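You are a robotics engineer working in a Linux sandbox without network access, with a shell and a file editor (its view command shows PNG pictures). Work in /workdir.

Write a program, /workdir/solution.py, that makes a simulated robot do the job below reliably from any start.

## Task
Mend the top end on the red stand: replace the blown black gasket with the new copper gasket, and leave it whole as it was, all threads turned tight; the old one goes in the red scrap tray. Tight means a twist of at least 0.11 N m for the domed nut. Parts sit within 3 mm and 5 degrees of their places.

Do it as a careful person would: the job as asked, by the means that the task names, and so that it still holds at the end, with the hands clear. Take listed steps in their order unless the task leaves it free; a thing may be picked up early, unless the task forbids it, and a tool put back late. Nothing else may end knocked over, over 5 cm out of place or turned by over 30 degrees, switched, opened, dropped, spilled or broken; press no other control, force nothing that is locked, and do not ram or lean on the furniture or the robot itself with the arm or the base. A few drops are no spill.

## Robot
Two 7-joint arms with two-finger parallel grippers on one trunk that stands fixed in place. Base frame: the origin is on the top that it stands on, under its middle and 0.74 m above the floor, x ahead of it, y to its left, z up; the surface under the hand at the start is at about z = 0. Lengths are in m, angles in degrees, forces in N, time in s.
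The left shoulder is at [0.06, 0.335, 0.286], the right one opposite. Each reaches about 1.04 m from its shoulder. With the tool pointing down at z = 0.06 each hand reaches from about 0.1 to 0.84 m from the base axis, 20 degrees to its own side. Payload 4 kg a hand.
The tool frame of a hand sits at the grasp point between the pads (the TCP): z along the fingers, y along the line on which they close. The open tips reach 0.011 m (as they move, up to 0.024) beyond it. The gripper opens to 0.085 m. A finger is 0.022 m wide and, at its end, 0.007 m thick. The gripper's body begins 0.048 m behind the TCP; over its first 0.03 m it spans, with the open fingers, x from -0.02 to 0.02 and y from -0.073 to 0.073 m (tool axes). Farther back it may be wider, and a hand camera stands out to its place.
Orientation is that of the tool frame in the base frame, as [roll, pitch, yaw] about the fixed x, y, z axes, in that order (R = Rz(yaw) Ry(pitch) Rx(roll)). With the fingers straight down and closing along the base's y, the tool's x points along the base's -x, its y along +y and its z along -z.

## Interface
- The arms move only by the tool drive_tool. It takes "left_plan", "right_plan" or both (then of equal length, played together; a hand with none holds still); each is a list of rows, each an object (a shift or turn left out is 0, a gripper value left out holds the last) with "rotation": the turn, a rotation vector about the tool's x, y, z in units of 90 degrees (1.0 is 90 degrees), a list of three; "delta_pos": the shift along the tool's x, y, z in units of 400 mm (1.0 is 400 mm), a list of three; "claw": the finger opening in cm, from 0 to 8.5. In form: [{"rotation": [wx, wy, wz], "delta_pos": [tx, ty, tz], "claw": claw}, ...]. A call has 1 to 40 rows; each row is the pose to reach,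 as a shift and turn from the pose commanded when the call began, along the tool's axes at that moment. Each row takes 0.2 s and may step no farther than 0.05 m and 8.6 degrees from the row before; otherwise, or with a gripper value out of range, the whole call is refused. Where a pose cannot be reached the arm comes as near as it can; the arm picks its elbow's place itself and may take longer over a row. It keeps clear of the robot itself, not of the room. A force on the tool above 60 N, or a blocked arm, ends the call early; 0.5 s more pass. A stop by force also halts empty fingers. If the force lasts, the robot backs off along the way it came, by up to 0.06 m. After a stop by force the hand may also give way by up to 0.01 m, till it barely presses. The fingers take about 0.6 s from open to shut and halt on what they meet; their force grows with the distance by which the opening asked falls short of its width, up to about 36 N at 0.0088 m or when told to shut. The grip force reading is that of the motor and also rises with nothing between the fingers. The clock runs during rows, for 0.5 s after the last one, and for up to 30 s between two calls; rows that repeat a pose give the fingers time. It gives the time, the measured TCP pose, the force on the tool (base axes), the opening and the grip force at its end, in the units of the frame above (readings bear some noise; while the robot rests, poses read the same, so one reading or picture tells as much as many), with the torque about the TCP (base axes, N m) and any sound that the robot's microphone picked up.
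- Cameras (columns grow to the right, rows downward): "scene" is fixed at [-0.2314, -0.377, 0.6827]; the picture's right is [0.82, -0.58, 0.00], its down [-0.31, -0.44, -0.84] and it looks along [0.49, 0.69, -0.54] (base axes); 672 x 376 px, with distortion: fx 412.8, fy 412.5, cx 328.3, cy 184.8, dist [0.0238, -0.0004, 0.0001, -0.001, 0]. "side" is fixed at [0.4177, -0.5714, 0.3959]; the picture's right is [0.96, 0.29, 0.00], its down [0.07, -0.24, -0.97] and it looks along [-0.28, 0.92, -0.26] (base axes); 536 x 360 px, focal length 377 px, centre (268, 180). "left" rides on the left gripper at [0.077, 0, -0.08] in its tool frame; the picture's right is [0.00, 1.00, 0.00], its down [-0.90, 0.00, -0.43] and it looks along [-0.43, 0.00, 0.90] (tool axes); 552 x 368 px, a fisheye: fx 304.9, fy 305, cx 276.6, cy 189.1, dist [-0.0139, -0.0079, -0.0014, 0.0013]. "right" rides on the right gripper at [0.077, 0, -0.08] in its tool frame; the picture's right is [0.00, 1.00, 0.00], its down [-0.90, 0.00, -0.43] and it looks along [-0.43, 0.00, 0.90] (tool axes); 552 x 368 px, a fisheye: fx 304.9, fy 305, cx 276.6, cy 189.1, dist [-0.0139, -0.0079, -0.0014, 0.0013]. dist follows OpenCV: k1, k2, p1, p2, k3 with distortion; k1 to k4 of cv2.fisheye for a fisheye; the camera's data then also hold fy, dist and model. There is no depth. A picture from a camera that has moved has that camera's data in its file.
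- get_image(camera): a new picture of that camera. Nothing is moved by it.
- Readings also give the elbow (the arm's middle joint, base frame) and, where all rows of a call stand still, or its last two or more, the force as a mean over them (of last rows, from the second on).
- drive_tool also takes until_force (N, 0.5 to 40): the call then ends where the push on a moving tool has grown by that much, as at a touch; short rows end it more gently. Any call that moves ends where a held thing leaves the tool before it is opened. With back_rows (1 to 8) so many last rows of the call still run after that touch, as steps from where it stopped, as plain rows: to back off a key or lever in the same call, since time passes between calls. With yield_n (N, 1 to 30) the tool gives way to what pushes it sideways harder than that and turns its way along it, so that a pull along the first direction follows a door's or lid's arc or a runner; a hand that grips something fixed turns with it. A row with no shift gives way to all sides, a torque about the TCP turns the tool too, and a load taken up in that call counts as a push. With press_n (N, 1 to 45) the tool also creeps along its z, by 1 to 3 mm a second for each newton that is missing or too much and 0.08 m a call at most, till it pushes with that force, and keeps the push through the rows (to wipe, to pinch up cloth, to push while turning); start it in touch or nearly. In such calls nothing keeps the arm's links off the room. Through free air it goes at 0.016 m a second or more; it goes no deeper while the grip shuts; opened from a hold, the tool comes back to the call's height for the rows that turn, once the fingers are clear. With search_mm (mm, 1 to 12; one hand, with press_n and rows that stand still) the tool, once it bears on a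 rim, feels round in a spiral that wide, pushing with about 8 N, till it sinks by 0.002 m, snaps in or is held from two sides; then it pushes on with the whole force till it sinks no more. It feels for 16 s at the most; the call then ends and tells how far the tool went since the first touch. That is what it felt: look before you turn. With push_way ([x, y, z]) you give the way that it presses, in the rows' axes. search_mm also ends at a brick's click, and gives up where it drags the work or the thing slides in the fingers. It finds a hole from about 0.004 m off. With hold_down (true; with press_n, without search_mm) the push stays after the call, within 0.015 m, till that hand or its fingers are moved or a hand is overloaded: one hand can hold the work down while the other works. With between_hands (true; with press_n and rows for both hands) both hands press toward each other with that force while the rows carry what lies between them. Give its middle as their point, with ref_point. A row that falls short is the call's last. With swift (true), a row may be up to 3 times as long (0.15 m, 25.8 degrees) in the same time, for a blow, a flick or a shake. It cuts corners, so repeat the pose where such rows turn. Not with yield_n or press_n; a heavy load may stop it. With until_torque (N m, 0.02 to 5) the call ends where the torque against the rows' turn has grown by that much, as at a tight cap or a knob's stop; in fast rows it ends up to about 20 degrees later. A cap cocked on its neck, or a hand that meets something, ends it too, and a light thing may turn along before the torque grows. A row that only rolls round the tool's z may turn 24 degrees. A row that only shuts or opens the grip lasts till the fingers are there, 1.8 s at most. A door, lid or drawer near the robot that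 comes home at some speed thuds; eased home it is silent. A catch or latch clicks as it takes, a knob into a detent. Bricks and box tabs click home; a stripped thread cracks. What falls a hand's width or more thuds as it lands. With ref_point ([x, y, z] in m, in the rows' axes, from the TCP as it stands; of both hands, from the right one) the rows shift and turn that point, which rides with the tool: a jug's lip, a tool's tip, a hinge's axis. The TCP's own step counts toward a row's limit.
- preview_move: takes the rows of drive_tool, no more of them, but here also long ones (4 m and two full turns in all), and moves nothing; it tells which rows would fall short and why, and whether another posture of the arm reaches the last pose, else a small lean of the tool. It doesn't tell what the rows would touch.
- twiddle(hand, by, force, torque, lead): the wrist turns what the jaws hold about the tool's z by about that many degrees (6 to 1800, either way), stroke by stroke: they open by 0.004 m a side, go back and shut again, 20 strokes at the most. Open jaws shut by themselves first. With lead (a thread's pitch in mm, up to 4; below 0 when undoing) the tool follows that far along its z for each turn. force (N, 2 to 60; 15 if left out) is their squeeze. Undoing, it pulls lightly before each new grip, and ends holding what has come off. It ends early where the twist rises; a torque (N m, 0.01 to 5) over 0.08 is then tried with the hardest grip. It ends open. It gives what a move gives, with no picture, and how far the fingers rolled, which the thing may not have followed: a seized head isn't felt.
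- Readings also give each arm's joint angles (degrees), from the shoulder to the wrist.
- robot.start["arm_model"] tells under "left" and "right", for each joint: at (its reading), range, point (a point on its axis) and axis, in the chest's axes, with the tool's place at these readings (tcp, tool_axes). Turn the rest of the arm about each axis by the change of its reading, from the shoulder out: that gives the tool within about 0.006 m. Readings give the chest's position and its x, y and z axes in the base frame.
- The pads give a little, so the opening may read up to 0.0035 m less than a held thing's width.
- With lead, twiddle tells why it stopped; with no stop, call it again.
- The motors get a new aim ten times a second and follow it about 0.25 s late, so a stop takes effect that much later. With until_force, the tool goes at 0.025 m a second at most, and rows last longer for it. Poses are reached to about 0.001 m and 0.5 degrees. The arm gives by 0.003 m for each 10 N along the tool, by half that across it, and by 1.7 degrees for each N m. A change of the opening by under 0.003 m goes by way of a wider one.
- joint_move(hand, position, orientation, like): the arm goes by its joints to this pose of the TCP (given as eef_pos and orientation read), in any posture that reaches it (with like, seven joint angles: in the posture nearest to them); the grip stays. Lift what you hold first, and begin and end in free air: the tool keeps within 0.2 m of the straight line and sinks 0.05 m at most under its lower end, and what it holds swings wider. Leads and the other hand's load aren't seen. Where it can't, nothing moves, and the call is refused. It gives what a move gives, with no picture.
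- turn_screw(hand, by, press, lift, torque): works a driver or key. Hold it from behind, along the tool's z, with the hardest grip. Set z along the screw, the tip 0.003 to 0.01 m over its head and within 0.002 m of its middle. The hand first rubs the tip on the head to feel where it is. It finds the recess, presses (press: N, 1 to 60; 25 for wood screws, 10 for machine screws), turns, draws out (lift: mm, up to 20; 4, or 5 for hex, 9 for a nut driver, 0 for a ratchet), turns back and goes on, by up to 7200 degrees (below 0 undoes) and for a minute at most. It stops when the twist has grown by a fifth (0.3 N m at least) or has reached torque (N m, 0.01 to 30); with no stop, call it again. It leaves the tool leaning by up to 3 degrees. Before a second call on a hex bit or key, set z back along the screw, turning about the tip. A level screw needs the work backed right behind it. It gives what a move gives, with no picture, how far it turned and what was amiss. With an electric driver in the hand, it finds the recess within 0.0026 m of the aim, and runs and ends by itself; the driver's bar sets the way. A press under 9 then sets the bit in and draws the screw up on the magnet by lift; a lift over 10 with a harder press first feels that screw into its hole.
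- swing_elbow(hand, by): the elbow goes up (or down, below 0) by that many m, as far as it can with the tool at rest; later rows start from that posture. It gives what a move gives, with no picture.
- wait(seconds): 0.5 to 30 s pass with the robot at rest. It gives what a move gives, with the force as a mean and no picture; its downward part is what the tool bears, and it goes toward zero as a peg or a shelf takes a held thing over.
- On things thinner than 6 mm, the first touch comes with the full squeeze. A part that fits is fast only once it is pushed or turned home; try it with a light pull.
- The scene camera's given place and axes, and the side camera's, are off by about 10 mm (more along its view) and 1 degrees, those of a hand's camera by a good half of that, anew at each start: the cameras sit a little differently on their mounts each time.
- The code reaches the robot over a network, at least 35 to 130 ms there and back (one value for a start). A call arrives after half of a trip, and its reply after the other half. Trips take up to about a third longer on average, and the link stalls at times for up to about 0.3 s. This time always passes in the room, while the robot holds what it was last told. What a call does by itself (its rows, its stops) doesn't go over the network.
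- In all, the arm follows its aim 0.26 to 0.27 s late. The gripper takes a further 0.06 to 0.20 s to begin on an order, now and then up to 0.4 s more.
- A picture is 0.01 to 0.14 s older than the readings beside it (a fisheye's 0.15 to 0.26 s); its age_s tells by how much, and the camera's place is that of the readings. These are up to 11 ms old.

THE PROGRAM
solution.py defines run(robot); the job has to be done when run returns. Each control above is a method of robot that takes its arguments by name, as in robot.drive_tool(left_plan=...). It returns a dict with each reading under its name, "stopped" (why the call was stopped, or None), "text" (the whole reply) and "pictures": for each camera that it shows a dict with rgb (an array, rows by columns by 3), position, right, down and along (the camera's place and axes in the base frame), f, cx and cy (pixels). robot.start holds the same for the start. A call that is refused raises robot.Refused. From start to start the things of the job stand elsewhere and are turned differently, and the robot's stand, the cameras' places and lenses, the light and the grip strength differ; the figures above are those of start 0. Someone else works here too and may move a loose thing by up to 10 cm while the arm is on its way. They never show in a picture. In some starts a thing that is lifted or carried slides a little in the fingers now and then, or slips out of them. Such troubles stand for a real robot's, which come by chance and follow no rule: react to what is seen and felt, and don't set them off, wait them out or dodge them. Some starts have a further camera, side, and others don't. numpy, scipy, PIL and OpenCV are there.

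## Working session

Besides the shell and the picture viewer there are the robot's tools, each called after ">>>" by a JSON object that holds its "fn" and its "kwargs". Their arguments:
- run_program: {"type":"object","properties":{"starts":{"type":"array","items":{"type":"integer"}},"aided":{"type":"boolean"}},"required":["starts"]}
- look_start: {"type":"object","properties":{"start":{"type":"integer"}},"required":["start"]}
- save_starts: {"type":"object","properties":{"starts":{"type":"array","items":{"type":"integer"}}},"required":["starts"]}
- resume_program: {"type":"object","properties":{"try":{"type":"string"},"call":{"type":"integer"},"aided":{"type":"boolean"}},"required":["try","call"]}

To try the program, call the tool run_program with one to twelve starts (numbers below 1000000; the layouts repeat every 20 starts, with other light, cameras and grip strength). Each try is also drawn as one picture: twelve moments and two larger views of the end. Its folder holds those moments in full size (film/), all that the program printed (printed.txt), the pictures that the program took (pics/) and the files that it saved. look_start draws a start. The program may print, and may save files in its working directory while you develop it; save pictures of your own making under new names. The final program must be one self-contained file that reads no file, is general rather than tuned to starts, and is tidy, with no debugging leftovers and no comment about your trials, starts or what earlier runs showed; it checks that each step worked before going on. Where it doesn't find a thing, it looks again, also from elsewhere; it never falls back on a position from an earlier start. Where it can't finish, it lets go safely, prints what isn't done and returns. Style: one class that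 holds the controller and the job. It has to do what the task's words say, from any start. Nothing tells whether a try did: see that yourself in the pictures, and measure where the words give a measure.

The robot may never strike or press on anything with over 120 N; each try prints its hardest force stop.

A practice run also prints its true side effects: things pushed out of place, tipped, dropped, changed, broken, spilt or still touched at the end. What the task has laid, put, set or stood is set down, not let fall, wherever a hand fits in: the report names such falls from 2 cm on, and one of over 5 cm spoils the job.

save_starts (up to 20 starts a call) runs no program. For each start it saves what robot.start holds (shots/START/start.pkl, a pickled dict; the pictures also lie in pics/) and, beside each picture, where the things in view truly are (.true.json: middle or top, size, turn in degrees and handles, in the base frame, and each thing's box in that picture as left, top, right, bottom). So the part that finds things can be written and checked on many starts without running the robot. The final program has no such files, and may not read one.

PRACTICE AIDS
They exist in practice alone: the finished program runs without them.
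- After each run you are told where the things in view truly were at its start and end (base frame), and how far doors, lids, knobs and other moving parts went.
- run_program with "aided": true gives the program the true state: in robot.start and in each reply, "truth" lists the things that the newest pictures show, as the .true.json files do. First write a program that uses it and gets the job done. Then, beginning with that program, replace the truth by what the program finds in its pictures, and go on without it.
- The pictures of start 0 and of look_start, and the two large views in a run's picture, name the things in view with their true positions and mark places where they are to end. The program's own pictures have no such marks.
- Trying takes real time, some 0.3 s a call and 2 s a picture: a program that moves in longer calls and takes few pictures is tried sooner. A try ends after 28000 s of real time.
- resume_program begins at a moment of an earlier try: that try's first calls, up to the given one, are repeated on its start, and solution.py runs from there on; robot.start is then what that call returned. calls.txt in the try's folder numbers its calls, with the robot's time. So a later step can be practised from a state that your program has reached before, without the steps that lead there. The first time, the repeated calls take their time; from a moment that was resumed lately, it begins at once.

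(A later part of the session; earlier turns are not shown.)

View /workdir/pics/a.png

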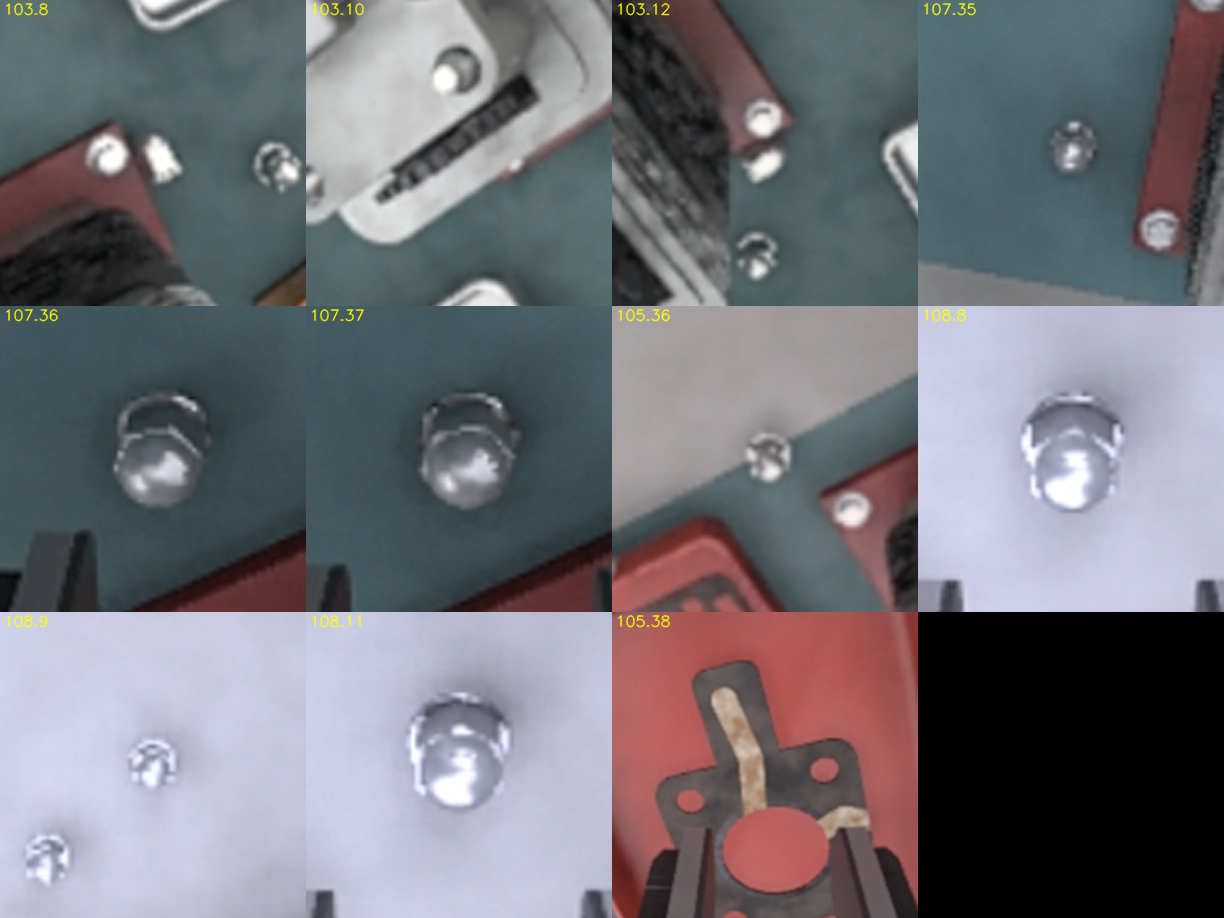

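```bash
cd /workdir; ls; ls dev; wc -l dev/job.py; sed -n 1,420p dev/job.py
```

```text
dev
layouts.txt
pics
runs
shots
solution.py
start0
E12.pkl
M12.pkl
N14.pkl
S.pkl
base.py
base2.py
base3.py
e1.py
e2.py
e3.py
e4.py
e5.py
e6.py
e7.py
e8.py
e9.py
eye.py
geo.py
job.py
job_v1.py
lg.sh
m0.npy
m1.npy
mk.sh
mock.py
mock2.py
models.py
p1.py
p2.py
p3.py
q1.py
q10.py
q11.py
q12.py
q13.py
q2.py
q3.py
q4.py
q5.py
q6.py
q7.py
q8.py
q9.py
sh.sh
st31.pkl
st47.pkl
t0.py
t1.py
t10.py
t2.py
t3.py
t4.py
t5.py
t6.py
t7.py
t8.py
t9.py
tail.py
tools.py
v1.py
x1.py
x2.py
1136 dev/job.py
"""Changes the head gasket of the top end on the red stand, with the right hand and its camera.

The four domed nuts come off and are stood on the bench. The head is lifted by its valve springs,
with camshaft and rocker carrier riding on it. The gaskets are changed by their tabs, and all goes
back in reverse. Parts are found by drawing their outlines onto the edges in the pictures.

A pose is (place, axes). The hand is told by place, heading (where its camera points, in degrees
and not wrapped, so that it also tells the wrist's winding) and lean (back from the camera's side).
"""
import itertools
import re

import cv2
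import numpy as np
from scipy import ndimage
from scipy.optimize import least_squares
from scipy.spatial.transform import Rotation


def turn(axis, degrees):
    return Rotation.from_euler(axis, degrees, degrees=True).as_matrix()


def wrap(angle, period=360):
    return (angle + period / 2) % period - period / 2


def bearing(vector):
    return np.degrees(np.arctan2(vector[1], vector[0]))


def up(z):
    return np.array([0.0, 0.0, z])


def level(place, z=0.0):
    return np.array([place[0], place[1], z])


def apart(one, other):
    """Distance as seen from above."""
    return np.linalg.norm((one - other)[..., :2], axis=-1)


def raised(pose, z):
    return pose[0] + up(z), pose[1]


def tilt(pose):
    return np.degrees(np.arccos(min(pose[1][2, 2], 1.0)))


def tool_axes(heading, lean=0.0):
    return turn('z', heading) @ np.diag([1.0, -1.0, -1.0]) @ turn('y', lean)


def tip_reach(opening):
    """How far the fingertips stand out beyond the TCP."""
    return np.sqrt(0.058 ** 2 - (max(opening - 0.012, 0) / 2) ** 2) - 0.0339


# Outlines are rows of (point, tangent) in mm, about the middle of the four studs,
# with the gasket's tab toward -y and z up from the part's foot.

def edge(x0, y0, x1, y1, z):
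    length = np.hypot(x1 - x0, y1 - y0)
    count = max(int(length / 1.5), 2)
    u = (np.arange(count) + 0.5) / count
    return np.c_[x0 + (x1 - x0) * u, y0 + (y1 - y0) * u,
                 np.tile([z, (x1 - x0) / length, (y1 - y0) / length, 0], (count, 1))]


def arc(x, y, radius, z, first=0, last=360):
    count = max(int(np.radians(last - first) * radius / 1.2), 3)
    a = np.radians(first + (last - first) * (np.arange(count) + 0.5) / count)
    return np.c_[x + radius * np.cos(a), y + radius * np.sin(a), np.full(count, z),
                 -np.sin(a), np.cos(a), np.zeros(count)]


def mirrored(*lines):
    return np.vstack(lines + tuple(line * [-1, 1, 1, 1, -1, 1] for line in lines))


def plate(x, y0, y1, r, z, gap=0):
    """A rectangle with round corners, left open for `gap` to each side of the middle of its low end."""
    return mirrored(edge(gap, y0, x - r, y0, z), arc(x - r, y0 + r, r, z, 270, 360),
                    edge(x, y0 + r, x, y1 - r, z), arc(x - r, y1 - r, r, z, 0, 90), edge(x - r, y1, 0, y1, z))


def part(name, lines, solids, floors, swatch=((0, 0, 0),), tint=lambda red, blue, light: True):
    """A part's edges, the boxes that it fills, the heights it may stand at, and where it shows which colour."""
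    rows = np.vstack(lines)
    return {'name': name, 'points': rows[:, :3] / 1000, 'tangents': rows[:, 3:], 'floors': floors,
            'solids': np.reshape(solids, (-1, 2, 3)) / 1000, 'swatch': np.array(swatch) / 1000, 'tint': tint}


STUDS = [(24, -29), (-24, 29), (24, 29), (-24, -29)]
TAB_LINES = mirrored(edge(11, -69, 11, -42, 2), edge(0, -72.6, 8, -72.6, 2))
GASKET_LINES = [plate(36, -40, 52, 9, 2, gap=12), TAB_LINES, plate(22.5, 38, 46.6, 1, 2), arc(0, 0, 19.9, 2),
                *(arc(x, y, 4.8, 2) for x, y in STUDS)]
GASKET_SOLIDS = [[(-36, -40, 0), (36, 52, 1)], [(-11, -73, 0), (11, -40, 1)]]
GASKET_SWATCH = [(30, 14, 2), (-30, 14, 2), (30, -16, 2), (0, 31, 2), (-12, -31, 2)]
GASKET_RIM = np.array([(x, 49.2, 0) for x in range(-20, 21, 5)]) / 1000
DARK = 1.1    # between black gasket and bare metal, as a share of the picture's middle brightness
HEAD_LINES = np.vstack([
    plate(45.9, -50, 57, 14, 36.5), plate(11.7, -7, 7, 1, 86.5),
    mirrored(edge(0, 47, 22.7, 47, 40), edge(22.7, 39, 22.7, 47, 40), edge(0, 38, 26, 38, 76),
             edge(0, -38, 26, -38, 76), edge(32.8, 15, 32.8, 31, 76), edge(32.8, -31, 32.8, -15, 76),
             arc(33, 0, 13.7, 76, 95, 150), arc(33, 0, 13.7, 76, 210, 265))])
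HEAD_SOLIDS = np.array([[(-44, -48, 0), (44, 55, 33)], [(-31, -37, 33), (31, 37, 75)], [(-11, -6.5, 75), (11, 6.5, 86)],
                        [(-28, -4, 75), (28, 4, 82)], [(-19, 39, 33), (19, 45, 73)]])
CYLINDER_SOLIDS = [[(-45, -49, 12), (45, 56, 94)], *([(x - 4.5, y - 4.5, 99), (x + 4.5, y + 4.5, 185)] for x, y in STUDS)]

ENGINE = part('top end', [HEAD_LINES + [0, 0, 97, 0, 0, 0], TAB_LINES + [0, 0, 96, 0, 0, 0], plate(58, -66, 74, 1, 8),
                          *(arc(x, y, 7, 8) for x in (-48, 48) for y in (-56, 64))],
              [*HEAD_SOLIDS + [0, 0, 97], *CYLINDER_SOLIDS, *([(x - 9, y - 9, 174), (x + 9, y + 9, 191)] for x, y in STUDS)], [0])
HEAD = part('head', [HEAD_LINES, *(arc(x, y, 5, 76) for x, y in STUDS)], HEAD_SOLIDS, [0])
OLD_GASKET = part('old gasket', GASKET_LINES, GASKET_SOLIDS, [0.002, 0.02], GASKET_SWATCH,
                  lambda red, blue, light: blue > 0.82 and red < 1.3 and light < DARK)
NEW_GASKET = part('new gasket', GASKET_LINES + [arc(0, 0, 23, 2)], GASKET_SOLIDS, [0.02, 0.002], GASKET_SWATCH,
                  lambda red, blue, light: blue < 0.82 and red > 1.05)
TRAY = part('scrap tray', [plate(62.3, -84.6, 84.6, 9, 23)], [], [0],
            [(x, y, 4) for x in (-50, 50) for y in (-60, 0, 60)], lambda red, blue, light: red > 1.8)

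# Heights over the bench, and the sizes that the fingers meet (m).
GASKET_SEAT, HEAD_SEAT, NUT_SEAT, THREAD_START, STUD_TOP, TRAY_FLOOR = 0.096, 0.097, 0.173, 0.181, 0.185, 0.004
TRAVEL_HEIGHT, WRIST_RANGE = 0.24, 152
PITCH = 0.00125
NUT_WIDTH, NUT_GRIP, NUT_OPEN = 0.014, 0.0275, 0.023
HEAD_WIDTH, HEAD_GRIP, HEAD_OPEN = 0.065, np.array([0, 0.002, 0.0595]), 0.078
TAB_WIDTH, TAB_GRIP, TAB_OPEN = 0.0215, np.array([0, -0.065, 0.001]), 0.036
TORQUE_AIM, TORQUE_ENOUGH = 0.2, 0.135
ATTEMPTS = 5

# The robot's own footprint, and the room that things need as discs (ahead, aside, radius) about the TCP.
RIGHT_BASE, LEFT_BASE = np.array([0.06, -0.33, 0]), np.array([0.06, 0.33, 0])
WRIST_ROOM = [(0, 0, 0.05), (0.08, -0.033, 0.025), (0.08, 0, 0.025), (0.08, 0.033, 0.025)]
NUT_ROOM = {'ground': [(0, 0, 0.016), (0, -0.015, 0.014), (0, 0.015, 0.014)],
            'air': WRIST_ROOM + [(0, -0.04, 0.024), (0, 0.04, 0.024)], 'height': NUT_GRIP, 'radius': 0.016}
HEAD_ROOM = {'ground': [(x, y, 0.023) for x in (-0.03, 0, 0.033) for y in (-0.024, 0, 0.024)],
             'air': WRIST_ROOM + [(0, -0.052, 0.022), (0, 0.052, 0.022)], 'height': HEAD_GRIP[2], 'radius': 0.062}
CELL = 0.003


class TopEndRepair:
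    def __init__(self, robot):
        self.robot = robot
        self.reading = robot.start
        self.adopt_measured_pose()
        self.mount = np.zeros(6)    # how far the hand camera sits off its given place and axes
        self.poses = {}             # where each part was last known to be
        self.held = None            # the part in the hand, with its pose in the tool's frame
        self.engine = self.gasket_seat = self.bench = None
        self.taken = {}             # places on the bench that are in use, as (middle, radius)
        self.nuts = []

    # ---------------------------------------------------------------- moving

    def tool(self):
        return (np.array(self.reading['right_eef_pos']),
                Rotation.from_euler('xyz', self.reading['right_orientation'], degrees=True).as_matrix())

    def opening(self):
        return self.reading['right_opening']

    def holds(self, width):
        return abs(self.opening() - width) < 0.003

    def adopt_measured_pose(self):
        self.aim = self.place, axes = self.tool()
        wound = self.reading['right_joint angles'][6] + bearing(self.place - RIGHT_BASE)
        self.heading = wound + wrap(bearing(axes[:, 1]) + 90 - wound)
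        self.lean = round(np.degrees(np.arcsin(axes[2, 0])) / 3) * 3

    def here(self):
        return self.place, self.heading, self.lean

    @staticmethod
    def line(start, end, step=0.045, opening=None):
        """Waypoints (place, heading, lean, opening) from start to end, easing into the last."""
        length = np.linalg.norm(end[0] - start[0])
        most = 23.5 if start[2] == end[2] == 0 and length < 0.004 else 8.3
        count = int(np.ceil(max(length / step, np.hypot(end[1] - start[1], end[2] - start[2]) / most, 1e-6)))
        shares = [i / count for i in range(1, count)]
        shares += [1 - rest / length for rest in (0.012, 0.004, 0.001) if rest < 0.6 * length / count] + [1]
        return [(*(a + (b - a) * share for a, b in zip(start, end)), opening) for share in shares]

    def rows(self, way):
        rows, turning = [], np.zeros(3)
        for place, heading, lean, opening in way:
            short = Rotation.from_matrix(self.aim[1].T @ tool_axes(heading, lean)).as_rotvec(degrees=True)
            long = short * (1 - 360 / max(np.linalg.norm(short), 1e-9))
            turning = min(short, long, key=lambda other: np.linalg.norm(other - turning))
            rows.append({'delta_pos': (self.aim[1].T @ (place - self.aim[0]) / 0.4).tolist(),
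                         'rotation': (turning / 90).tolist()})
            if opening is not None:
                rows[-1]['claw'] = 100 * opening
        return rows

    def drive(self, way, **options):
        """Plays the waypoints. False if a touch, a twist or a lost load ended them early."""
        for first in range(0, len(way), 40):
            start, rows = self.place, way[first:first + 40]
            self.reading = self.robot.drive_tool(right_plan=self.rows(rows), **options)
            self.place, self.heading, self.lean, _ = rows[-1]
            self.aim = self.place, tool_axes(self.heading, self.lean)
            stopped = self.reading['stopped']
            if stopped and 'until_force' in options and 'measured' not in stopped:
                along = (self.place - start) / np.linalg.norm(self.place - start)
                self.place = start + along * ((self.tool()[0] - start) @ along)
                self.aim = self.place, self.aim[1]
            elif stopped or 'press_n' in options:
                self.adopt_measured_pose()
            if stopped and not options and 'left the tool' not in stopped:
                raise RuntimeError(stopped)
            if stopped:
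                return False
        return True

    def move(self, place, heading=None, lean=None, step=0.045, **options):
        end = place, self.heading if heading is None else heading, self.lean if lean is None else lean
        return self.drive(self.line(self.here(), end, step), **options)

    def feel(self, place, force):
        """Moves gently toward the place. True if something stopped the hand on the way."""
        return not self.move(place, step=0.004, until_force=force)

    def grip(self, opening):
        self.drive([(*self.here(), opening)] * 2)

    def settle(self):
        """Trims the aim in free air until the hand reads where it was told to be."""
        for _ in range(2):
            place, axes = self.tool()
            shift, twist = place - self.place, Rotation.from_matrix(axes @ self.aim[1].T).as_rotvec()
            if np.linalg.norm(shift) > 0.008:
                raise RuntimeError('the arm fell short of its aim')
            if np.abs(shift).max() < 0.0006 and np.linalg.norm(twist) < 0.007:
                return
            self.aim = self.aim[0] + 0.7 * shift, Rotation.from_rotvec(0.7 * twist).as_matrix() @ self.aim[1]
            self.drive([(*self.here(), None)])

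    def reach(self, way):
        """How many of the waypoints the arm can reach, one after the other."""
        short = self.robot.preview_move(right_plan=self.rows(way)).get('right hand would fall short')
        return int(re.search(r'\d+', short).group()) - 1 if short else len(way)

    def route(self, place, heading, lean):
        """The corners of a way to the pose: straight up, across above everything, and straight down.

        Close to either shoulder the hand does its turning farther out. None if there is no way."""
        there = place, heading, lean
        if apart(place, self.place) < 0.008 and abs(heading - self.heading) + abs(lean - self.lean) < 8:
            return [self.here(), there] if self.reach([(*there, None)]) else None
        height = max(TRAVEL_HEIGHT + (0.022 if self.held and self.held[0] is HEAD else 0), place[2])
        start = level(self.place, max(height, self.place[2])), self.heading, self.lean
        end = level(place, height), heading, lean
        hub = (self.place + place) / 2
        for base, least in ((RIGHT_BASE, 0.42), (LEFT_BASE, 0.24)):
            hub = level(base + (hub - base) * max(least / apart(hub, base), 1), height)
        facing = bearing(hub - RIGHT_BASE)
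        turning = [(hub, np.clip(pose[1], facing - WRIST_RANGE, facing + WRIST_RANGE), pose[2]) for pose in (start, end)]
        choices = [[self.here(), start, end, there], [self.here(), start, *turning, end, there]]
        if min(apart(self.place, RIGHT_BASE), apart(place, RIGHT_BASE)) < 0.36 and abs(heading - self.heading) > 60:
            choices.reverse()
        for corners in choices:
            way = [(*(a + (b - a) * share for a, b in zip(one, other)), None)
                   for one, other in zip(corners, corners[1:]) for share in np.arange(1, 7) / 6]
            if self.reach(way) == len(way):
                return corners
        return None

    def travel(self, place, heading, lean=0, opening=None, exact=True):
        """False if the load was lost on the way."""
        corners = self.route(place, heading, lean)
        if not corners:
            raise RuntimeError('there is no way for the arm')
        way = [(*self.here(), None)]
        for start, end in zip(corners, corners[1:]):
            rising = end[0][2] > start[0][2] and end is not corners[-1]
            way += self.line(start, end, 0.025 if self.held else 0.045, None if rising else opening)
        if not self.drive(way):
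            return False
        if exact:
            self.settle()
        return True

    def first_reachable(self, hand_poses):
        """The first (place, heading, lean) that the arm can travel to, with its heading wound to suit the wrist."""
        for place, heading, lean in hand_poses:
            facing = bearing(place - RIGHT_BASE)
            hand = place, facing + wrap(heading - facing), lean
            if self.route(*hand):
                return hand
        return None

    def hand_for(self, pose):
        """The hand's place, heading and lean that bring the held part to the pose."""
        _, offset, relative = self.held
        axes = pose[1] @ relative.T
        heading = self.heading + wrap(bearing(axes[:, 1]) + 90 - self.heading)
        lean = np.degrees(np.arcsin(axes[2, 0]))
        return pose[0] - tool_axes(heading, lean) @ offset, heading, lean

    def held_pose(self):
        (place, axes), (_, offset, relative) = self.tool(), self.held
        return place + axes @ offset, axes @ relative

    def note_held(self, model, pose):
        place, axes = self.tool()
        self.held = model, (pose[0] - place) @ axes, axes.T @ pose[1]

    def release(self):
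        if self.held:
            self.poses[self.held[0]['name']], self.held = self.held_pose(), None
        self.grip(min(max(self.opening() + 0.014, 0.026), 0.08))

    def put_down(self):
        """Lowers whatever is in the fingers until it rests, lets go and lifts the hand clear."""
        if self.opening() > 0.003 and self.reading['right_grasp_force'] > 5:
            self.feel(level(self.place, 0.015), 8 if self.opening() > 0.04 else 3)
        self.release()
        self.move(self.place + up(0.05))

    def untwist(self):
        """Brings the elbow back over the arm if the shoulder has swung round. For the empty hand."""
        if abs(self.reading['right_joint angles'][0] - bearing(self.place - RIGHT_BASE)) > 75:
            self.move(level(self.place, 0.42))
            self.reading = self.robot.joint_move(hand='right', position=[0.36, -0.03, 0.42], orientation=[180, 0, 90],
                                                 like=[45, 15, 0, 70, 0, 95, 45])
            self.adopt_measured_pose()

    def stow_left_arm(self, shoulder):
        """Folds the left arm out to its side, its shoulder turned by the given angle."""
        angles = [shoulder, -10, shoulder + 75, 80, 10, 100, -150]
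        model = self.robot.start['arm_model']['left']
        place, axes = np.array(model['tcp']), np.array(model['tool_axes']).T
        for angle, at, point, axis in reversed(list(zip(angles, model['at'], model['point'], model['axis']))):
            rotation = Rotation.from_rotvec(np.array(axis) * (angle - at), degrees=True).as_matrix()
            place, axes = point + rotation @ (place - point), rotation @ axes
        self.reading = self.robot.joint_move(
            hand='left', position=(place + self.robot.start['chest position']).tolist(),
            orientation=Rotation.from_matrix(axes).as_euler('xyz', degrees=True).tolist(), like=angles)

    # ---------------------------------------------------------------- seeing

    def look(self):
        picture = self.robot.get_image(camera='right')['pictures']['right']
        image = cv2.GaussianBlur(np.asarray(picture['rgb'], np.float32), (0, 0), 0.6)
        half, tip = self.opening() / 2 - 0.0015, tip_reach(self.opening()) + 0.002
        finger = np.array([[(-0.013, half, -0.03), (0.013, half + 0.018, tip)],
                           [(-0.019, half, -0.07), (0.019, half + 0.05, tip - 0.04)]])
        screens = {'fingers': (self.tool(), np.vstack([finger, finger * [1, -1, 1]]))}
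        if self.engine:
            screens[ENGINE['name']] = self.engine, np.array(CYLINDER_SOLIDS) / 1000
        if self.held:
            screens[self.held[0]['name']] = self.held_pose(), self.held[0]['solids']
        axes = np.array([picture['right'], picture['down'], picture['along']], float).T
        return {'image': image / max(np.median(image.max(2)), 1), 'position': np.array(picture['position'], float),
                'axes': Rotation.from_matrix(axes).as_matrix(), 'focal': np.array([picture['f'], picture['fy']]),
                'centre': np.array([picture['cx'], picture['cy']]), 'dist': list(picture['dist']), 'screens': screens}

    def look_from(self, hand_poses):
        """A picture from the first of the poses that the arm can reach; None if it reaches none."""
        hand = self.first_reachable(hand_poses)
        if hand:
            self.travel(*hand, opening=None if self.held else 0.085, exact=False)
        return hand and self.look()

    def look_around(self, place):
        """Yields pictures of the place from above, each from another side or from higher up."""
        heading = self.heading
        for height, side in itertools.product((0.3, 0.4), (0, 180, 90, -90)):
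            offsets = [(0, 0.55 * height, 0), (0, -0.55 * height, 0)] if self.held else [(0.03, 0, 0)]
            spots = [level(place, height) + turn('z', heading + side) @ offset for offset in offsets]
            view = self.look_from((spot, heading + side, 0) for spot in sorted(spots, key=lambda spot: -spot[0]))
            if view:
                yield view

    def camera(self, view, mount=None):
        mount = self.mount if mount is None else mount
        return view['position'] + view['axes'] @ mount[:3], view['axes'] @ Rotation.from_rotvec(mount[3:]).as_matrix()

    def project(self, view, points, mount=None):
        place, axes = self.camera(view, mount)
        local = (points - place) @ axes
        radial = np.maximum(np.hypot(local[..., 0], local[..., 1]), 1e-9)
        angle = np.arctan2(radial, local[..., 2])
        bent = angle * np.polyval([*view['dist'][::-1], 1], np.minimum(angle, 1.4) ** 2)
        return local[..., :2] * (bent / radial)[..., None] * view['focal'] + view['centre']

    def visible(self, view, points, **screens):
        """Which points lie in the picture with no box between them and the camera."""
        pixels = self.project(view, points)
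        seen = (pixels > 4).all(-1) & (pixels < np.array(view['image'].shape[1::-1]) - 5).all(-1)
        for (place, axes), boxes in {**view['screens'], **screens}.values():
            local = (points - place) @ axes
            way = (self.camera(view)[0] - place) @ axes - local + 1e-9
            for low, high in boxes:
                cuts = (low - local) / way, (high - local) / way
                enter, leave = np.minimum(*cuts).max(-1), np.maximum(*cuts).min(-1)
                seen &= (enter > leave) | (leave < 0.005) | (enter > 1)
        return seen

    @staticmethod
    def sample(view, pixels):
        x, y = np.moveaxis(pixels.astype(np.float32), -1, 0)
        return cv2.remap(view['image'], x, y, cv2.INTER_CUBIC, borderMode=cv2.BORDER_REPLICATE)

    def from_above(self, view, middle, grid, **screens):
        """The picture laid onto the level plane through `middle` (rows along y), and where it is valid."""
        points = middle + np.stack(np.broadcast_arrays(grid, grid[:, None], 0), axis=-1)
        return self.sample(view, self.project(view, points)), self.visible(view, points, **screens)

    def outline(self, view, model, pose):
        """Which of the model's points show, their pixels, and the directions across its edges there."""
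        points = pose[0] + model['points'] @ pose[1].T
        seen = self.visible(view, points, **{model['name']: (pose, model['solids'])})
        pixels = self.project(view, points[seen])
        along = self.project(view, points[seen] + 1e-4 * model['tangents'][seen] @ pose[1].T) - pixels
```

```bash
cd /workdir; sed -n 420,790p dev/job.py
```

```text
        along = self.project(view, points[seen] + 1e-4 * model['tangents'][seen] @ pose[1].T) - pixels
        return seen, pixels, along[:, ::-1] * [1, -1] / np.linalg.norm(along, axis=1)[:, None]

    def agreement(self, view, model, pose):
        """From 0 to 1: how well the picture shows this part, in its own colour, at this pose."""
        seen, pixels, normals = self.outline(view, model, pose)
        if seen.mean() < 0.2:
            return 0.0
        swatch = pose[0] + model['swatch'] @ pose[1].T
        swatch = swatch[self.visible(view, swatch, **{model['name']: (pose, [])})]
        if len(swatch):
            red, green, blue = np.median(self.sample(view, self.project(view, swatch)[None])[0], axis=0) + 1e-3
            if not model['tint'](red / green, blue / green, green):
                return 0.0
        across, along = (((self.sample(view, (pixels + way)[None]) - self.sample(view, (pixels - way)[None])) ** 2).sum(2)
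                         for way in (normals, normals[:, ::-1] * [1, -1]))
        return float(np.mean((across - along) / (across + along + 0.06 ** 2)))

    def match_edges(self, view, model, pose, span):
        """For each point of the model that shows: the strongest edge near it, within `span` metres."""
        seen, pixels, normals = self.outline(view, model, pose)
        if seen.sum() < 8:
            return None
        distances = np.linalg.norm(pose[0] + model['points'][seen] @ pose[1].T - self.camera(view)[0], axis=1)
        width = np.clip(span * view['focal'][0] / distances, 1.2, 30)
        steps = np.arange(-int(4 * width.max()) - 2, int(4 * width.max()) + 3) / 2
        profiles = self.sample(view, pixels[:, None] + steps[:, None] * normals[:, None])
        slopes = 2 * np.linalg.norm(np.gradient(ndimage.uniform_filter1d(profiles, 3, axis=0), axis=1), axis=2)
        peaks = (slopes[:, 1:-1] >= slopes[:, :-2]) & (slopes[:, 1:-1] > slopes[:, 2:])
        merit = peaks * np.sqrt(slopes[:, 1:-1]) * np.exp(-0.5 * (steps[1:-1] / width[:, None]) ** 2)
        best = merit.argmax(1) + 1
        before, at, after = (slopes[np.arange(len(best)), best + i] for i in (-1, 0, 1))
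        offsets = steps[best] + 0.25 * np.clip((before - after) / np.minimum(before - 2 * at + after, -1e-9), -1, 1)
        return view, seen, pixels + offsets[:, None] * normals, normals, np.clip(at / 0.06 - 0.15, 0, 1) * (merit.max(1) > 0)

    def adjust(self, matches, model, pose, free, tolerance):
        """Moves the pose onto the matched edges. `free` names its freedoms; a 'C' also frees the camera's mount."""
        matches = [match for match in matches if match]
        if not matches:
            return pose
        free = np.array([letter in free for letter in 'xyzXYZCCCCCC'])
        scale = np.repeat([1e-3, 1e-2, 1e-3, 3e-3], 3)
        weights = np.concatenate([match[4] for match in matches])

        def unpack(x):
            change = np.zeros(12)
            change[free] = x * scale[free]
            return (pose[0] + change[:3], pose[1] @ Rotation.from_rotvec(change[3:6]).as_matrix()), self.mount + change[6:]

        def misses(x):
            (place, axes), mount = unpack(x)
            points = place + model['points'] @ axes.T
            across = [((self.project(view, points[seen], mount) - pixels) * normals).sum(1)
                      for view, seen, pixels, normals, _ in matches]
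            return np.r_[np.concatenate(across) * weights, 0.1 * x]

        pose, self.mount = unpack(least_squares(misses, np.zeros(free.sum()), loss='cauchy', f_scale=tolerance, max_nfev=15).x)
        return pose

    def fit(self, views, model, pose, free='xyZ', spans=(0.003, 0.0015, 0.0008, 0.0005)):
        for span in spans:
            matches = [self.match_edges(view, model, pose, span) for view in views]
            pose = self.adjust(matches, model, pose, free, max(span * 600, 0.4))
        return pose

    def search(self, view, model, middle, radius, yaws=np.arange(-180, 180, 7.5), cell=0.002):
        """Yields the upright poses near `middle` at which the model's edges agree best with the picture."""
        size, count = int(np.linalg.norm(model['points'][:, :2], axis=1).max() / cell) + 2, int(radius / cell)
        grid = np.arange(-count - size, count + size + 1) * cell
        scores = np.zeros((len(yaws), 2 * count + 1, 2 * count + 1), np.float32)
        for z in np.unique(model['points'][:, 2]):
            image, valid = self.from_above(view, middle + up(z), grid)
            doubled = ((np.gradient(image, axis=1) + 1j * np.gradient(image, axis=0)) ** 2).sum(2)
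            field = valid * doubled / (np.abs(doubled) + 0.04 ** 2)
            field = cv2.GaussianBlur(np.dstack([field.real, field.imag]).astype(np.float32), (0, 0), 0.8)
            layer = model['points'][:, 2] == z
            for score, yaw in zip(scores, yaws):
                spots = np.rint((model['points'][layer] @ turn('z', yaw).T)[:, :2] / cell).astype(int) + size
                tangents = model['tangents'][layer] @ turn('z', yaw).T
                doubled = -(tangents[:, 0] + 1j * tangents[:, 1]) ** 2
                stamp = np.zeros((2 * size + 1, 2 * size + 1, 2), np.float32)
                np.add.at(stamp, (spots[:, 1], spots[:, 0]), np.c_[doubled.real, doubled.imag])
                score += cv2.matchTemplate(field, stamp, cv2.TM_CCORR)
        for _ in range(3):
            index, row, column = np.unravel_index(scores.argmax(), scores.shape)
            yield middle + np.array([column - count, row - count, 0]) * cell, turn('z', yaws[index])
            scores[:, max(row - 10, 0):row + 11, max(column - 10, 0):column + 11] = 0

    def best_fit(self, view, model, guesses, free):
        """The pose that the picture bears out, starting from the guesses; None if it bears out none."""
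        best, least = None, 0.5
        for guess in guesses:
            pose = self.fit([view], model, guess, free)
            agreement = self.agreement(view, model, pose)
            if agreement > least:
                best, least = pose, agreement
            if agreement > (0.9 if model is TRAY else 0.65):
                break
        return best

    def spot(self, view, model, near, radius):
        """The part's pose in this picture: on the studs, if it was near them, or else on the bench."""
        pose = None
        if model is TRAY:
            known = [self.poses[TRAY['name']]] if TRAY['name'] in self.poses else []
            return self.best_fit(view, TRAY, itertools.chain(known, self.search(view, TRAY, level(near), 0.33)), 'xyZ')
        if apart(near, self.engine[0]) < 0.07:
            seat = raised(self.engine, HEAD_SEAT if model is HEAD else GASKET_SEAT)
            hanging = ((seat[0] + up(z), seat[1] @ turn('x', angle)) for z in np.arange(0, 0.095, 0.01)
                       for angle in ((0,) if model is HEAD else (0, 10, -10, 20, -20, 30, -30)))
            pose = self.best_fit(view, model, [seat], 'xyzZ') or self.best_fit(view, model, hanging, 'xyzXYZ')
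        for floor in model['floors']:
            free = 'xyzXYZ' if floor < 0.01 and model is not HEAD else 'xyzZ'
            pose = pose or self.best_fit(view, model, self.search(view, model, level(near, floor), radius), free)
        return pose

    def find(self, model, *views):
        """Finds a part in the given pictures or, failing that, in new ones taken round its last place."""
        near = self.poses.get(model['name'], self.engine)[0]
        for view in itertools.chain(views, self.look_around(near)):
            pose = self.spot(view, model, near, 0.03) or self.spot(view, model, near, 0.33)
            if pose:
                self.poses[model['name']] = pose
                return pose
        raise RuntimeError(f'the {model["name"]} is nowhere to be seen')

    def see_held(self):
        """Measures how the part sits in the fingers now. False if it is not there."""
        model, (place, axes), pivot = self.held[0], self.held_pose(), self.tool()[0] + 0.017 * self.tool()[1][:, 2]
        guesses = ((pivot + axes @ turn('x', angle) @ (axes.T @ (place - pivot) + shift), axes @ turn('x', angle))
                   for angle in (0, -6, 6, -12, 12, -20, 20, -30)
                   for shift in ((0, 0, 0), (0, 0, -0.005), (0, 0.005, 0), (0, -0.005, 0)))
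        pose = self.opening() > 0.003 and self.best_fit(self.look(), model, guesses, 'xyzXZ')
        if pose:
            self.note_held(model, pose)
        return bool(pose)

    def domes(self, view, near, radius, cell=0.0005):
        """The places of shiny domes that stand alone on the bench, the nearest to `near` first."""
        grid = np.arange(-radius - 0.02, radius + 0.02, cell)
        image, valid = self.from_above(view, level(near, 0.016), grid)
        white = image.min(2)
        distance = np.hypot(*np.mgrid[-40:41, -40:41]) * cell

        def mean(values, inner, outer):
            ring = ((distance >= inner) & (distance < outer)).astype(np.float32)
            return cv2.filter2D(values, -1, ring / ring.sum())

        light = cv2.GaussianBlur(white, (0, 0), 12) + 0.02
        gleam = (cv2.GaussianBlur(white, (0, 0), 4) - mean(white, 0.005, 0.008)) / light
        slope = np.hypot(*np.gradient(cv2.GaussianBlur(white, (0, 0), 1))) * valid / light
        alone = mean(slope, 0, 0.008) > np.maximum(2 * mean(slope, 0.016, 0.02), 0.04)
        peaks = (gleam == ndimage.maximum_filter(gleam, 25)) & (gleam > 0.35) & ndimage.binary_erosion(valid, iterations=10)
        places = [level(near + [grid[column], grid[row], 0]) for row, column in np.argwhere(peaks & alone)]
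        return sorted((place for place in places if apart(place, near) < radius), key=lambda place: apart(place, near))

    # ---------------------------------------------------------------- room on the bench

    def map_bench(self, views):
        """Maps how far each spot is from anything on the bench ('ground') and from anything tall ('air')."""
        grid = np.arange(-110, 111) * CELL
        points = self.engine[0] + np.stack(np.broadcast_arrays(grid, grid[:, None], 0), axis=-1)
        whole = {ENGINE['name']: (self.engine, np.array([[(-0.05, -0.054, 0.012), (0.05, 0.061, 0.195)]]))}
        layers = [self.from_above(view, self.engine[0], grid, **whole) for view in views]
        mosaic = np.ma.median(np.ma.array([np.log(np.maximum(image, 0.02)) for image, _ in layers],
                                          mask=[np.dstack([~valid] * 3) for _, valid in layers]), axis=0)
        known, mosaic = ~np.ma.getmaskarray(mosaic)[..., 0], mosaic.filled(0)
        hue = ndimage.uniform_filter(mosaic[..., ::2] - mosaic[..., 1:2], (2, 2, 1))
        local = np.abs((points - self.engine[0]) @ self.engine[1] - [0, 0.004, 0])[..., :2]
        off_stand = (local - [0.058, 0.07]).max(-1)
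        robot = np.min([apart(points, base) for base in (up(0), LEFT_BASE, RIGHT_BASE)], axis=0) < 0.08
        free = np.zeros_like(known)
        for bare, tolerance in (((off_stand > 0.008) & (off_stand < 0.022), 0.22),
                                (apart(points, np.array([0.06, 0.15, 0])) < 0.03, 0.07)):
            if (bare & known).any():
                alike = known & (np.linalg.norm(hue - np.median(hue[bare & known], axis=0), axis=2) < tolerance)
                alike &= ndimage.morphological_gradient(mosaic[..., 1], 3) < 0.3
                labels, _ = ndimage.label(ndimage.binary_opening(alike & ~robot, iterations=3))
                free |= np.isin(labels, labels[bare]) & (labels > 0)
        free = ndimage.binary_closing(free, iterations=2) & (off_stand > 0)
        tray = self.poses[TRAY['name']]
        low = free | (np.abs((points - tray[0]) @ tray[1])[..., :2] < [0.066, 0.088]).all(-1)
        tall = ndimage.binary_erosion(~low, iterations=12) | robot | ((local - [0.047, 0.055]).max(-1) < 0)
        self.bench = {'points': points, 'ground': ndimage.distance_transform_edt(free) * CELL,
                      'air': ndimage.distance_transform_edt(~tall) * CELL}

    def clearance(self, kind, points):
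        return ndimage.map_coordinates(self.bench[kind], (points - self.bench['points'][0, 0])[:, 1::-1].T / CELL, order=1)

    def room(self, places, heading, need, kinds=('ground', 'air')):
        """How much room is to spare when the hand works at these places with this heading."""
        spare = [0.71 - apart(places, RIGHT_BASE), apart(places, RIGHT_BASE) - 0.27]
        for kind in kinds:
            for ahead, aside, radius in need[kind]:
                points = places + turn('z', heading) @ (ahead, aside, 0)
                spare.append(self.clearance(kind, points) - radius)
                if kind == 'ground':
                    spare += [apart(points, middle) - size - radius for middle, size in self.taken.values()]
        return np.min(spare, axis=0)

    def choose_spot(self, need, headings):
        """A free place near the engine to set something down, as the hand's pose there."""
        places = self.bench['points'][self.bench['ground'] > 0.015]
        merits = np.array([self.room(places, heading, need) for heading in headings])
        merits = np.where(merits > 0, np.minimum(merits, 0.016) - 0.02 * apart(places, self.engine[0]), -np.inf)
        for _ in range(40):
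            which, best = np.unravel_index(merits.argmax(), merits.shape)
            if merits[which, best] == -np.inf:
                break
            hand = self.first_reachable([(level(places[best], need['height']), headings[which], 0)])
            if hand:
                return hand
            merits[which, apart(places, places[best]) < 0.03] = -np.inf
        raise RuntimeError('there is no free place on the bench')

    def set_down(self, name, need, headings, width, force):
        """Stands the load on a free place and lets go. False if it was lost before that."""
        self.taken.pop(name, None)
        for attempt in range(ATTEMPTS):
            place, heading, lean = self.choose_spot(need, headings)
            if not self.travel(place + up(0.03), heading, lean + self.lean):
                return False
            self.feel(place - up(0.012), force)
            if not self.holds(width):
                return False
            if self.place[2] < place[2] + 0.008:
                self.taken[name] = level(self.place), need['radius']
                self.release()
                return True
            self.taken[name, attempt] = level(place), need['radius']
        raise RuntimeError('every place that looked free is in use')

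    # ---------------------------------------------------------------- surveying

    def survey(self):
        try:
            self.stow_left_arm(25)
        except self.robot.Refused:
            self.travel(np.array([0.4, -0.2, 0.42]), self.heading, exact=False)
            self.stow_left_arm(25)
        for x, y, heading in ((0.25, 0.08, 180), (0.33, 0.08, 0), (0.35, -0.15, 90), (0.35, 0.2, 0), (0.55, 0, 0)):
            view = self.look_from([(np.array([x, y, 0.42]), heading, 0)])
            if view and self.measure_engine(view):
                return
        raise RuntimeError('the top end is nowhere to be seen')

    def measure_engine(self, overview):
        """Finds the top end, then looks at it from all sides, which also shows how the camera is mounted."""
        pose = next(self.search(overview, ENGINE, level(self.place), 0.26))
        if self.agreement(overview, ENGINE, self.fit([overview], ENGINE, pose, 'xyzZ')) < 0.35:
            return False
        studs = [pose[0] + pose[1] @ (x / 1000, y / 1000, 0) for x, y in STUDS]
        nearest = min(studs, key=lambda stud: apart(stud, LEFT_BASE))
        self.stow_left_arm(float(np.clip(-bearing(nearest - LEFT_BASE), 15, 60)))
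        views = [overview]
        for heading, ahead, height in ((180, -0.01, 0.3), (90, -0.01, 0.3), (0, -0.01, 0.3), (0, 0.08, 0.34), (-90, -0.01, 0.3)):
            view = self.look_from((level(pose[0], height) + turn('z', heading + off) @ (ahead, 0, 0), heading + off, 0)
                                  for off in (0, 25, -25))
            views += [view] if view else []
        matches = []
        for view in views:
            own = next(self.search(view, ENGINE, pose[0], 0.026, bearing(pose[1][:, 0]) + np.array([-4, 0, 4]), 0.0015))
            matches.append(self.match_edges(view, ENGINE, self.fit([view], ENGINE, own, 'xyzZ'), 0.0006))
        for tolerance in (10, 2):
            pose = self.adjust(matches, ENGINE, pose, 'xyZC', tolerance)
        pose = self.fit(views, ENGINE, pose, 'xyZC', (0.0012, 0.0008, 0.0005, 0.0005))
        if len(views) < 4 or np.mean([self.agreement(view, ENGINE, pose) for view in views]) < 0.5:
            self.mount = np.zeros(6)
            return False
        self.engine, self.gasket_seat = pose, raised(pose, GASKET_SEAT)
        self.poses.update({HEAD['name']: raised(pose, HEAD_SEAT), OLD_GASKET['name']: self.gasket_seat})
        self.nuts = [{'name': f'nut {number}', 'stud': pose[0] + pose[1] @ (x / 1000, y / 1000, 0)}
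                     for number, (x, y) in enumerate(STUDS, 1)]
        self.find(TRAY, *views)
        self.map_bench(views)
        gasket = self.find(NEW_GASKET, *views)
        self.taken['tab'] = gasket[0] + gasket[1] @ TAB_GRIP, 0.055
        self.taken[HEAD['name']] = self.choose_spot(HEAD_ROOM, self.head_headings(pose))[0], HEAD_ROOM['radius']
        return True

    # ---------------------------------------------------------------- nuts

    def measure_stroke(self, nut):
        """Finds the headings between which the hand can turn over a stud: whole flats, starting square on."""
        stud, facing = nut['stud'], bearing(nut['stud'] - RIGHT_BASE)
        outward = max(bearing(stud - LEFT_BASE), -60)
        hand = self.first_reachable((level(stud, 0.225), outward + off, 0) for off in (0, 30, -30, 60, 120))
        if not hand:
            raise RuntimeError(f'{nut["name"]} is out of reach')
        self.travel(*hand, opening=None if self.holds(NUT_WIDTH) else NUT_OPEN)
        ends = []
        for side in (-1, 1):
            headings = np.r_[np.arange(self.heading, facing + side * WRIST_RANGE, side * 8)[:39], facing + side * WRIST_RANGE]
            count = self.reach([(level(stud, NUT_SEAT + NUT_GRIP), heading, 0, None) for heading in headings])
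            ends.append(headings[max(count - 1, 0)])
        stroke = (ends[1] - ends[0]) // 60 * 60
        if stroke < 60:
            raise RuntimeError(f'there is no room to turn {nut["name"]}')
        low = ends[0] + (bearing(self.engine[1][:, 1]) - ends[0]) % 60
        nut['low'] = low if low + stroke <= ends[1] else (ends[0] + ends[1] - stroke) / 2
        nut['high'] = nut['low'] + stroke

    def regrip(self, place, heading):
        """Waypoints that open the fingers, roll to the heading and shut them on the nut again."""
        return [(*self.here(), NUT_OPEN), (self.place, self.heading, 0, None),
                *self.line((self.place, self.heading, 0), (place, heading, 0)), (place, heading, 0, 0.0)]

    def comes_off(self, nut):
        """Pulls lightly on the gripped nut. True if it follows the hand past the end of the thread."""
        self.feel(level(nut['stud'], THREAD_START + NUT_GRIP + 0.009), 5)
        return self.holds(NUT_WIDTH) and self.tool()[0][2] > THREAD_START + NUT_GRIP + 0.005

    def unscrew(self, nut, height):
        """Turns the nut up its stud from that height, stroke by stroke, until it is off or the fingers find none."""
        stroke = nut['high'] - nut['low']
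        for turned in np.arange(0, 3300, stroke):
            place = level(nut['stud'], min(height + PITCH * turned / 360, THREAD_START) + NUT_GRIP)
            end = place + up(PITCH * stroke / 360 + 0.0012)
            self.drive(self.regrip(place, nut['low']) + self.line((place, nut['low'], 0), (end, nut['high'], 0))
                       + [(end, nut['high'], 0, None)])
            nearly_off = height + PITCH * (turned + stroke) / 360 > THREAD_START - 0.0018
            if not self.holds(NUT_WIDTH) or nearly_off and self.comes_off(nut):
                return
        raise RuntimeError(f'{nut["name"]} does not come off')

    def take_from_stud(self, nut, height):
        """Unscrews the nut that stands at that height on its stud. False if there is none."""
        self.measure_stroke(nut)
        self.move(self.place, nut['low'])
        if not self.feel(level(nut['stud'], height + NUT_GRIP), 8):
            self.unscrew(nut, height)
        return self.holds(NUT_WIDTH)

    def park_nut(self, nut):
        """Stands the held nut on the bench and notes how it looks there. If it is lost, finds it again."""
        for _ in range(ATTEMPTS):
            parked = self.holds(NUT_WIDTH) and self.set_down(nut['name'], NUT_ROOM, np.arange(-180, 180, 15), NUT_WIDTH, 2.5)
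            nut.update(place=level(self.tool()[0]), heading=self.heading)
            if parked:
                self.travel(level(self.place, 0.08), self.heading)
                domes = self.domes(self.look(), nut['place'], 0.005)
                if domes:
                    nut['gleam'] = domes[0] - nut['place']
                    return
            if apart(nut['place'], nut['stud']) > 0.02 or not self.take_from_stud(nut, THREAD_START):
                break
        self.find_nut(nut)

    def take_off_nuts(self):
        for nut in self.nuts:
            if not self.take_from_stud(nut, NUT_SEAT):
                raise RuntimeError(f'the fingers get no hold of {nut["name"]}')
            self.park_nut(nut)

    def stray(self, place):
        """Whether a dome at this place is new: on what was bare bench or in the tray, and no known nut."""
        tray = self.poses[TRAY['name']]
        inside = (np.abs((place - tray[0]) @ tray[1])[:2] < [0.055, 0.077]).all()
        return ((inside or self.clearance('ground', place[None])[0] > 0.004)
                and all(apart(place, middle) > 0.012 for middle, _ in self.taken.values()))

    def find_nut(self, nut):
        """Looks for a nut that is not where it was left, and for a heading with room to take it."""
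        self.taken.pop(nut['name'], None)
        for view in self.look_around(nut['place']):
            for place in filter(self.stray, self.domes(view, nut['place'], 0.25)):
                room = {heading: self.room(place[None], heading, NUT_ROOM, ['air'])[0] for heading in range(-180, 180, 15)}
                headings = sorted((heading for heading in room if room[heading] > -0.005), key=lambda heading: -min(
                    room[heading], self.room(place[None], heading, NUT_ROOM)[0] + 0.02))
                hand = self.first_reachable((level(place, NUT_GRIP), heading, 0) for heading in headings[:8])
                if hand:
```

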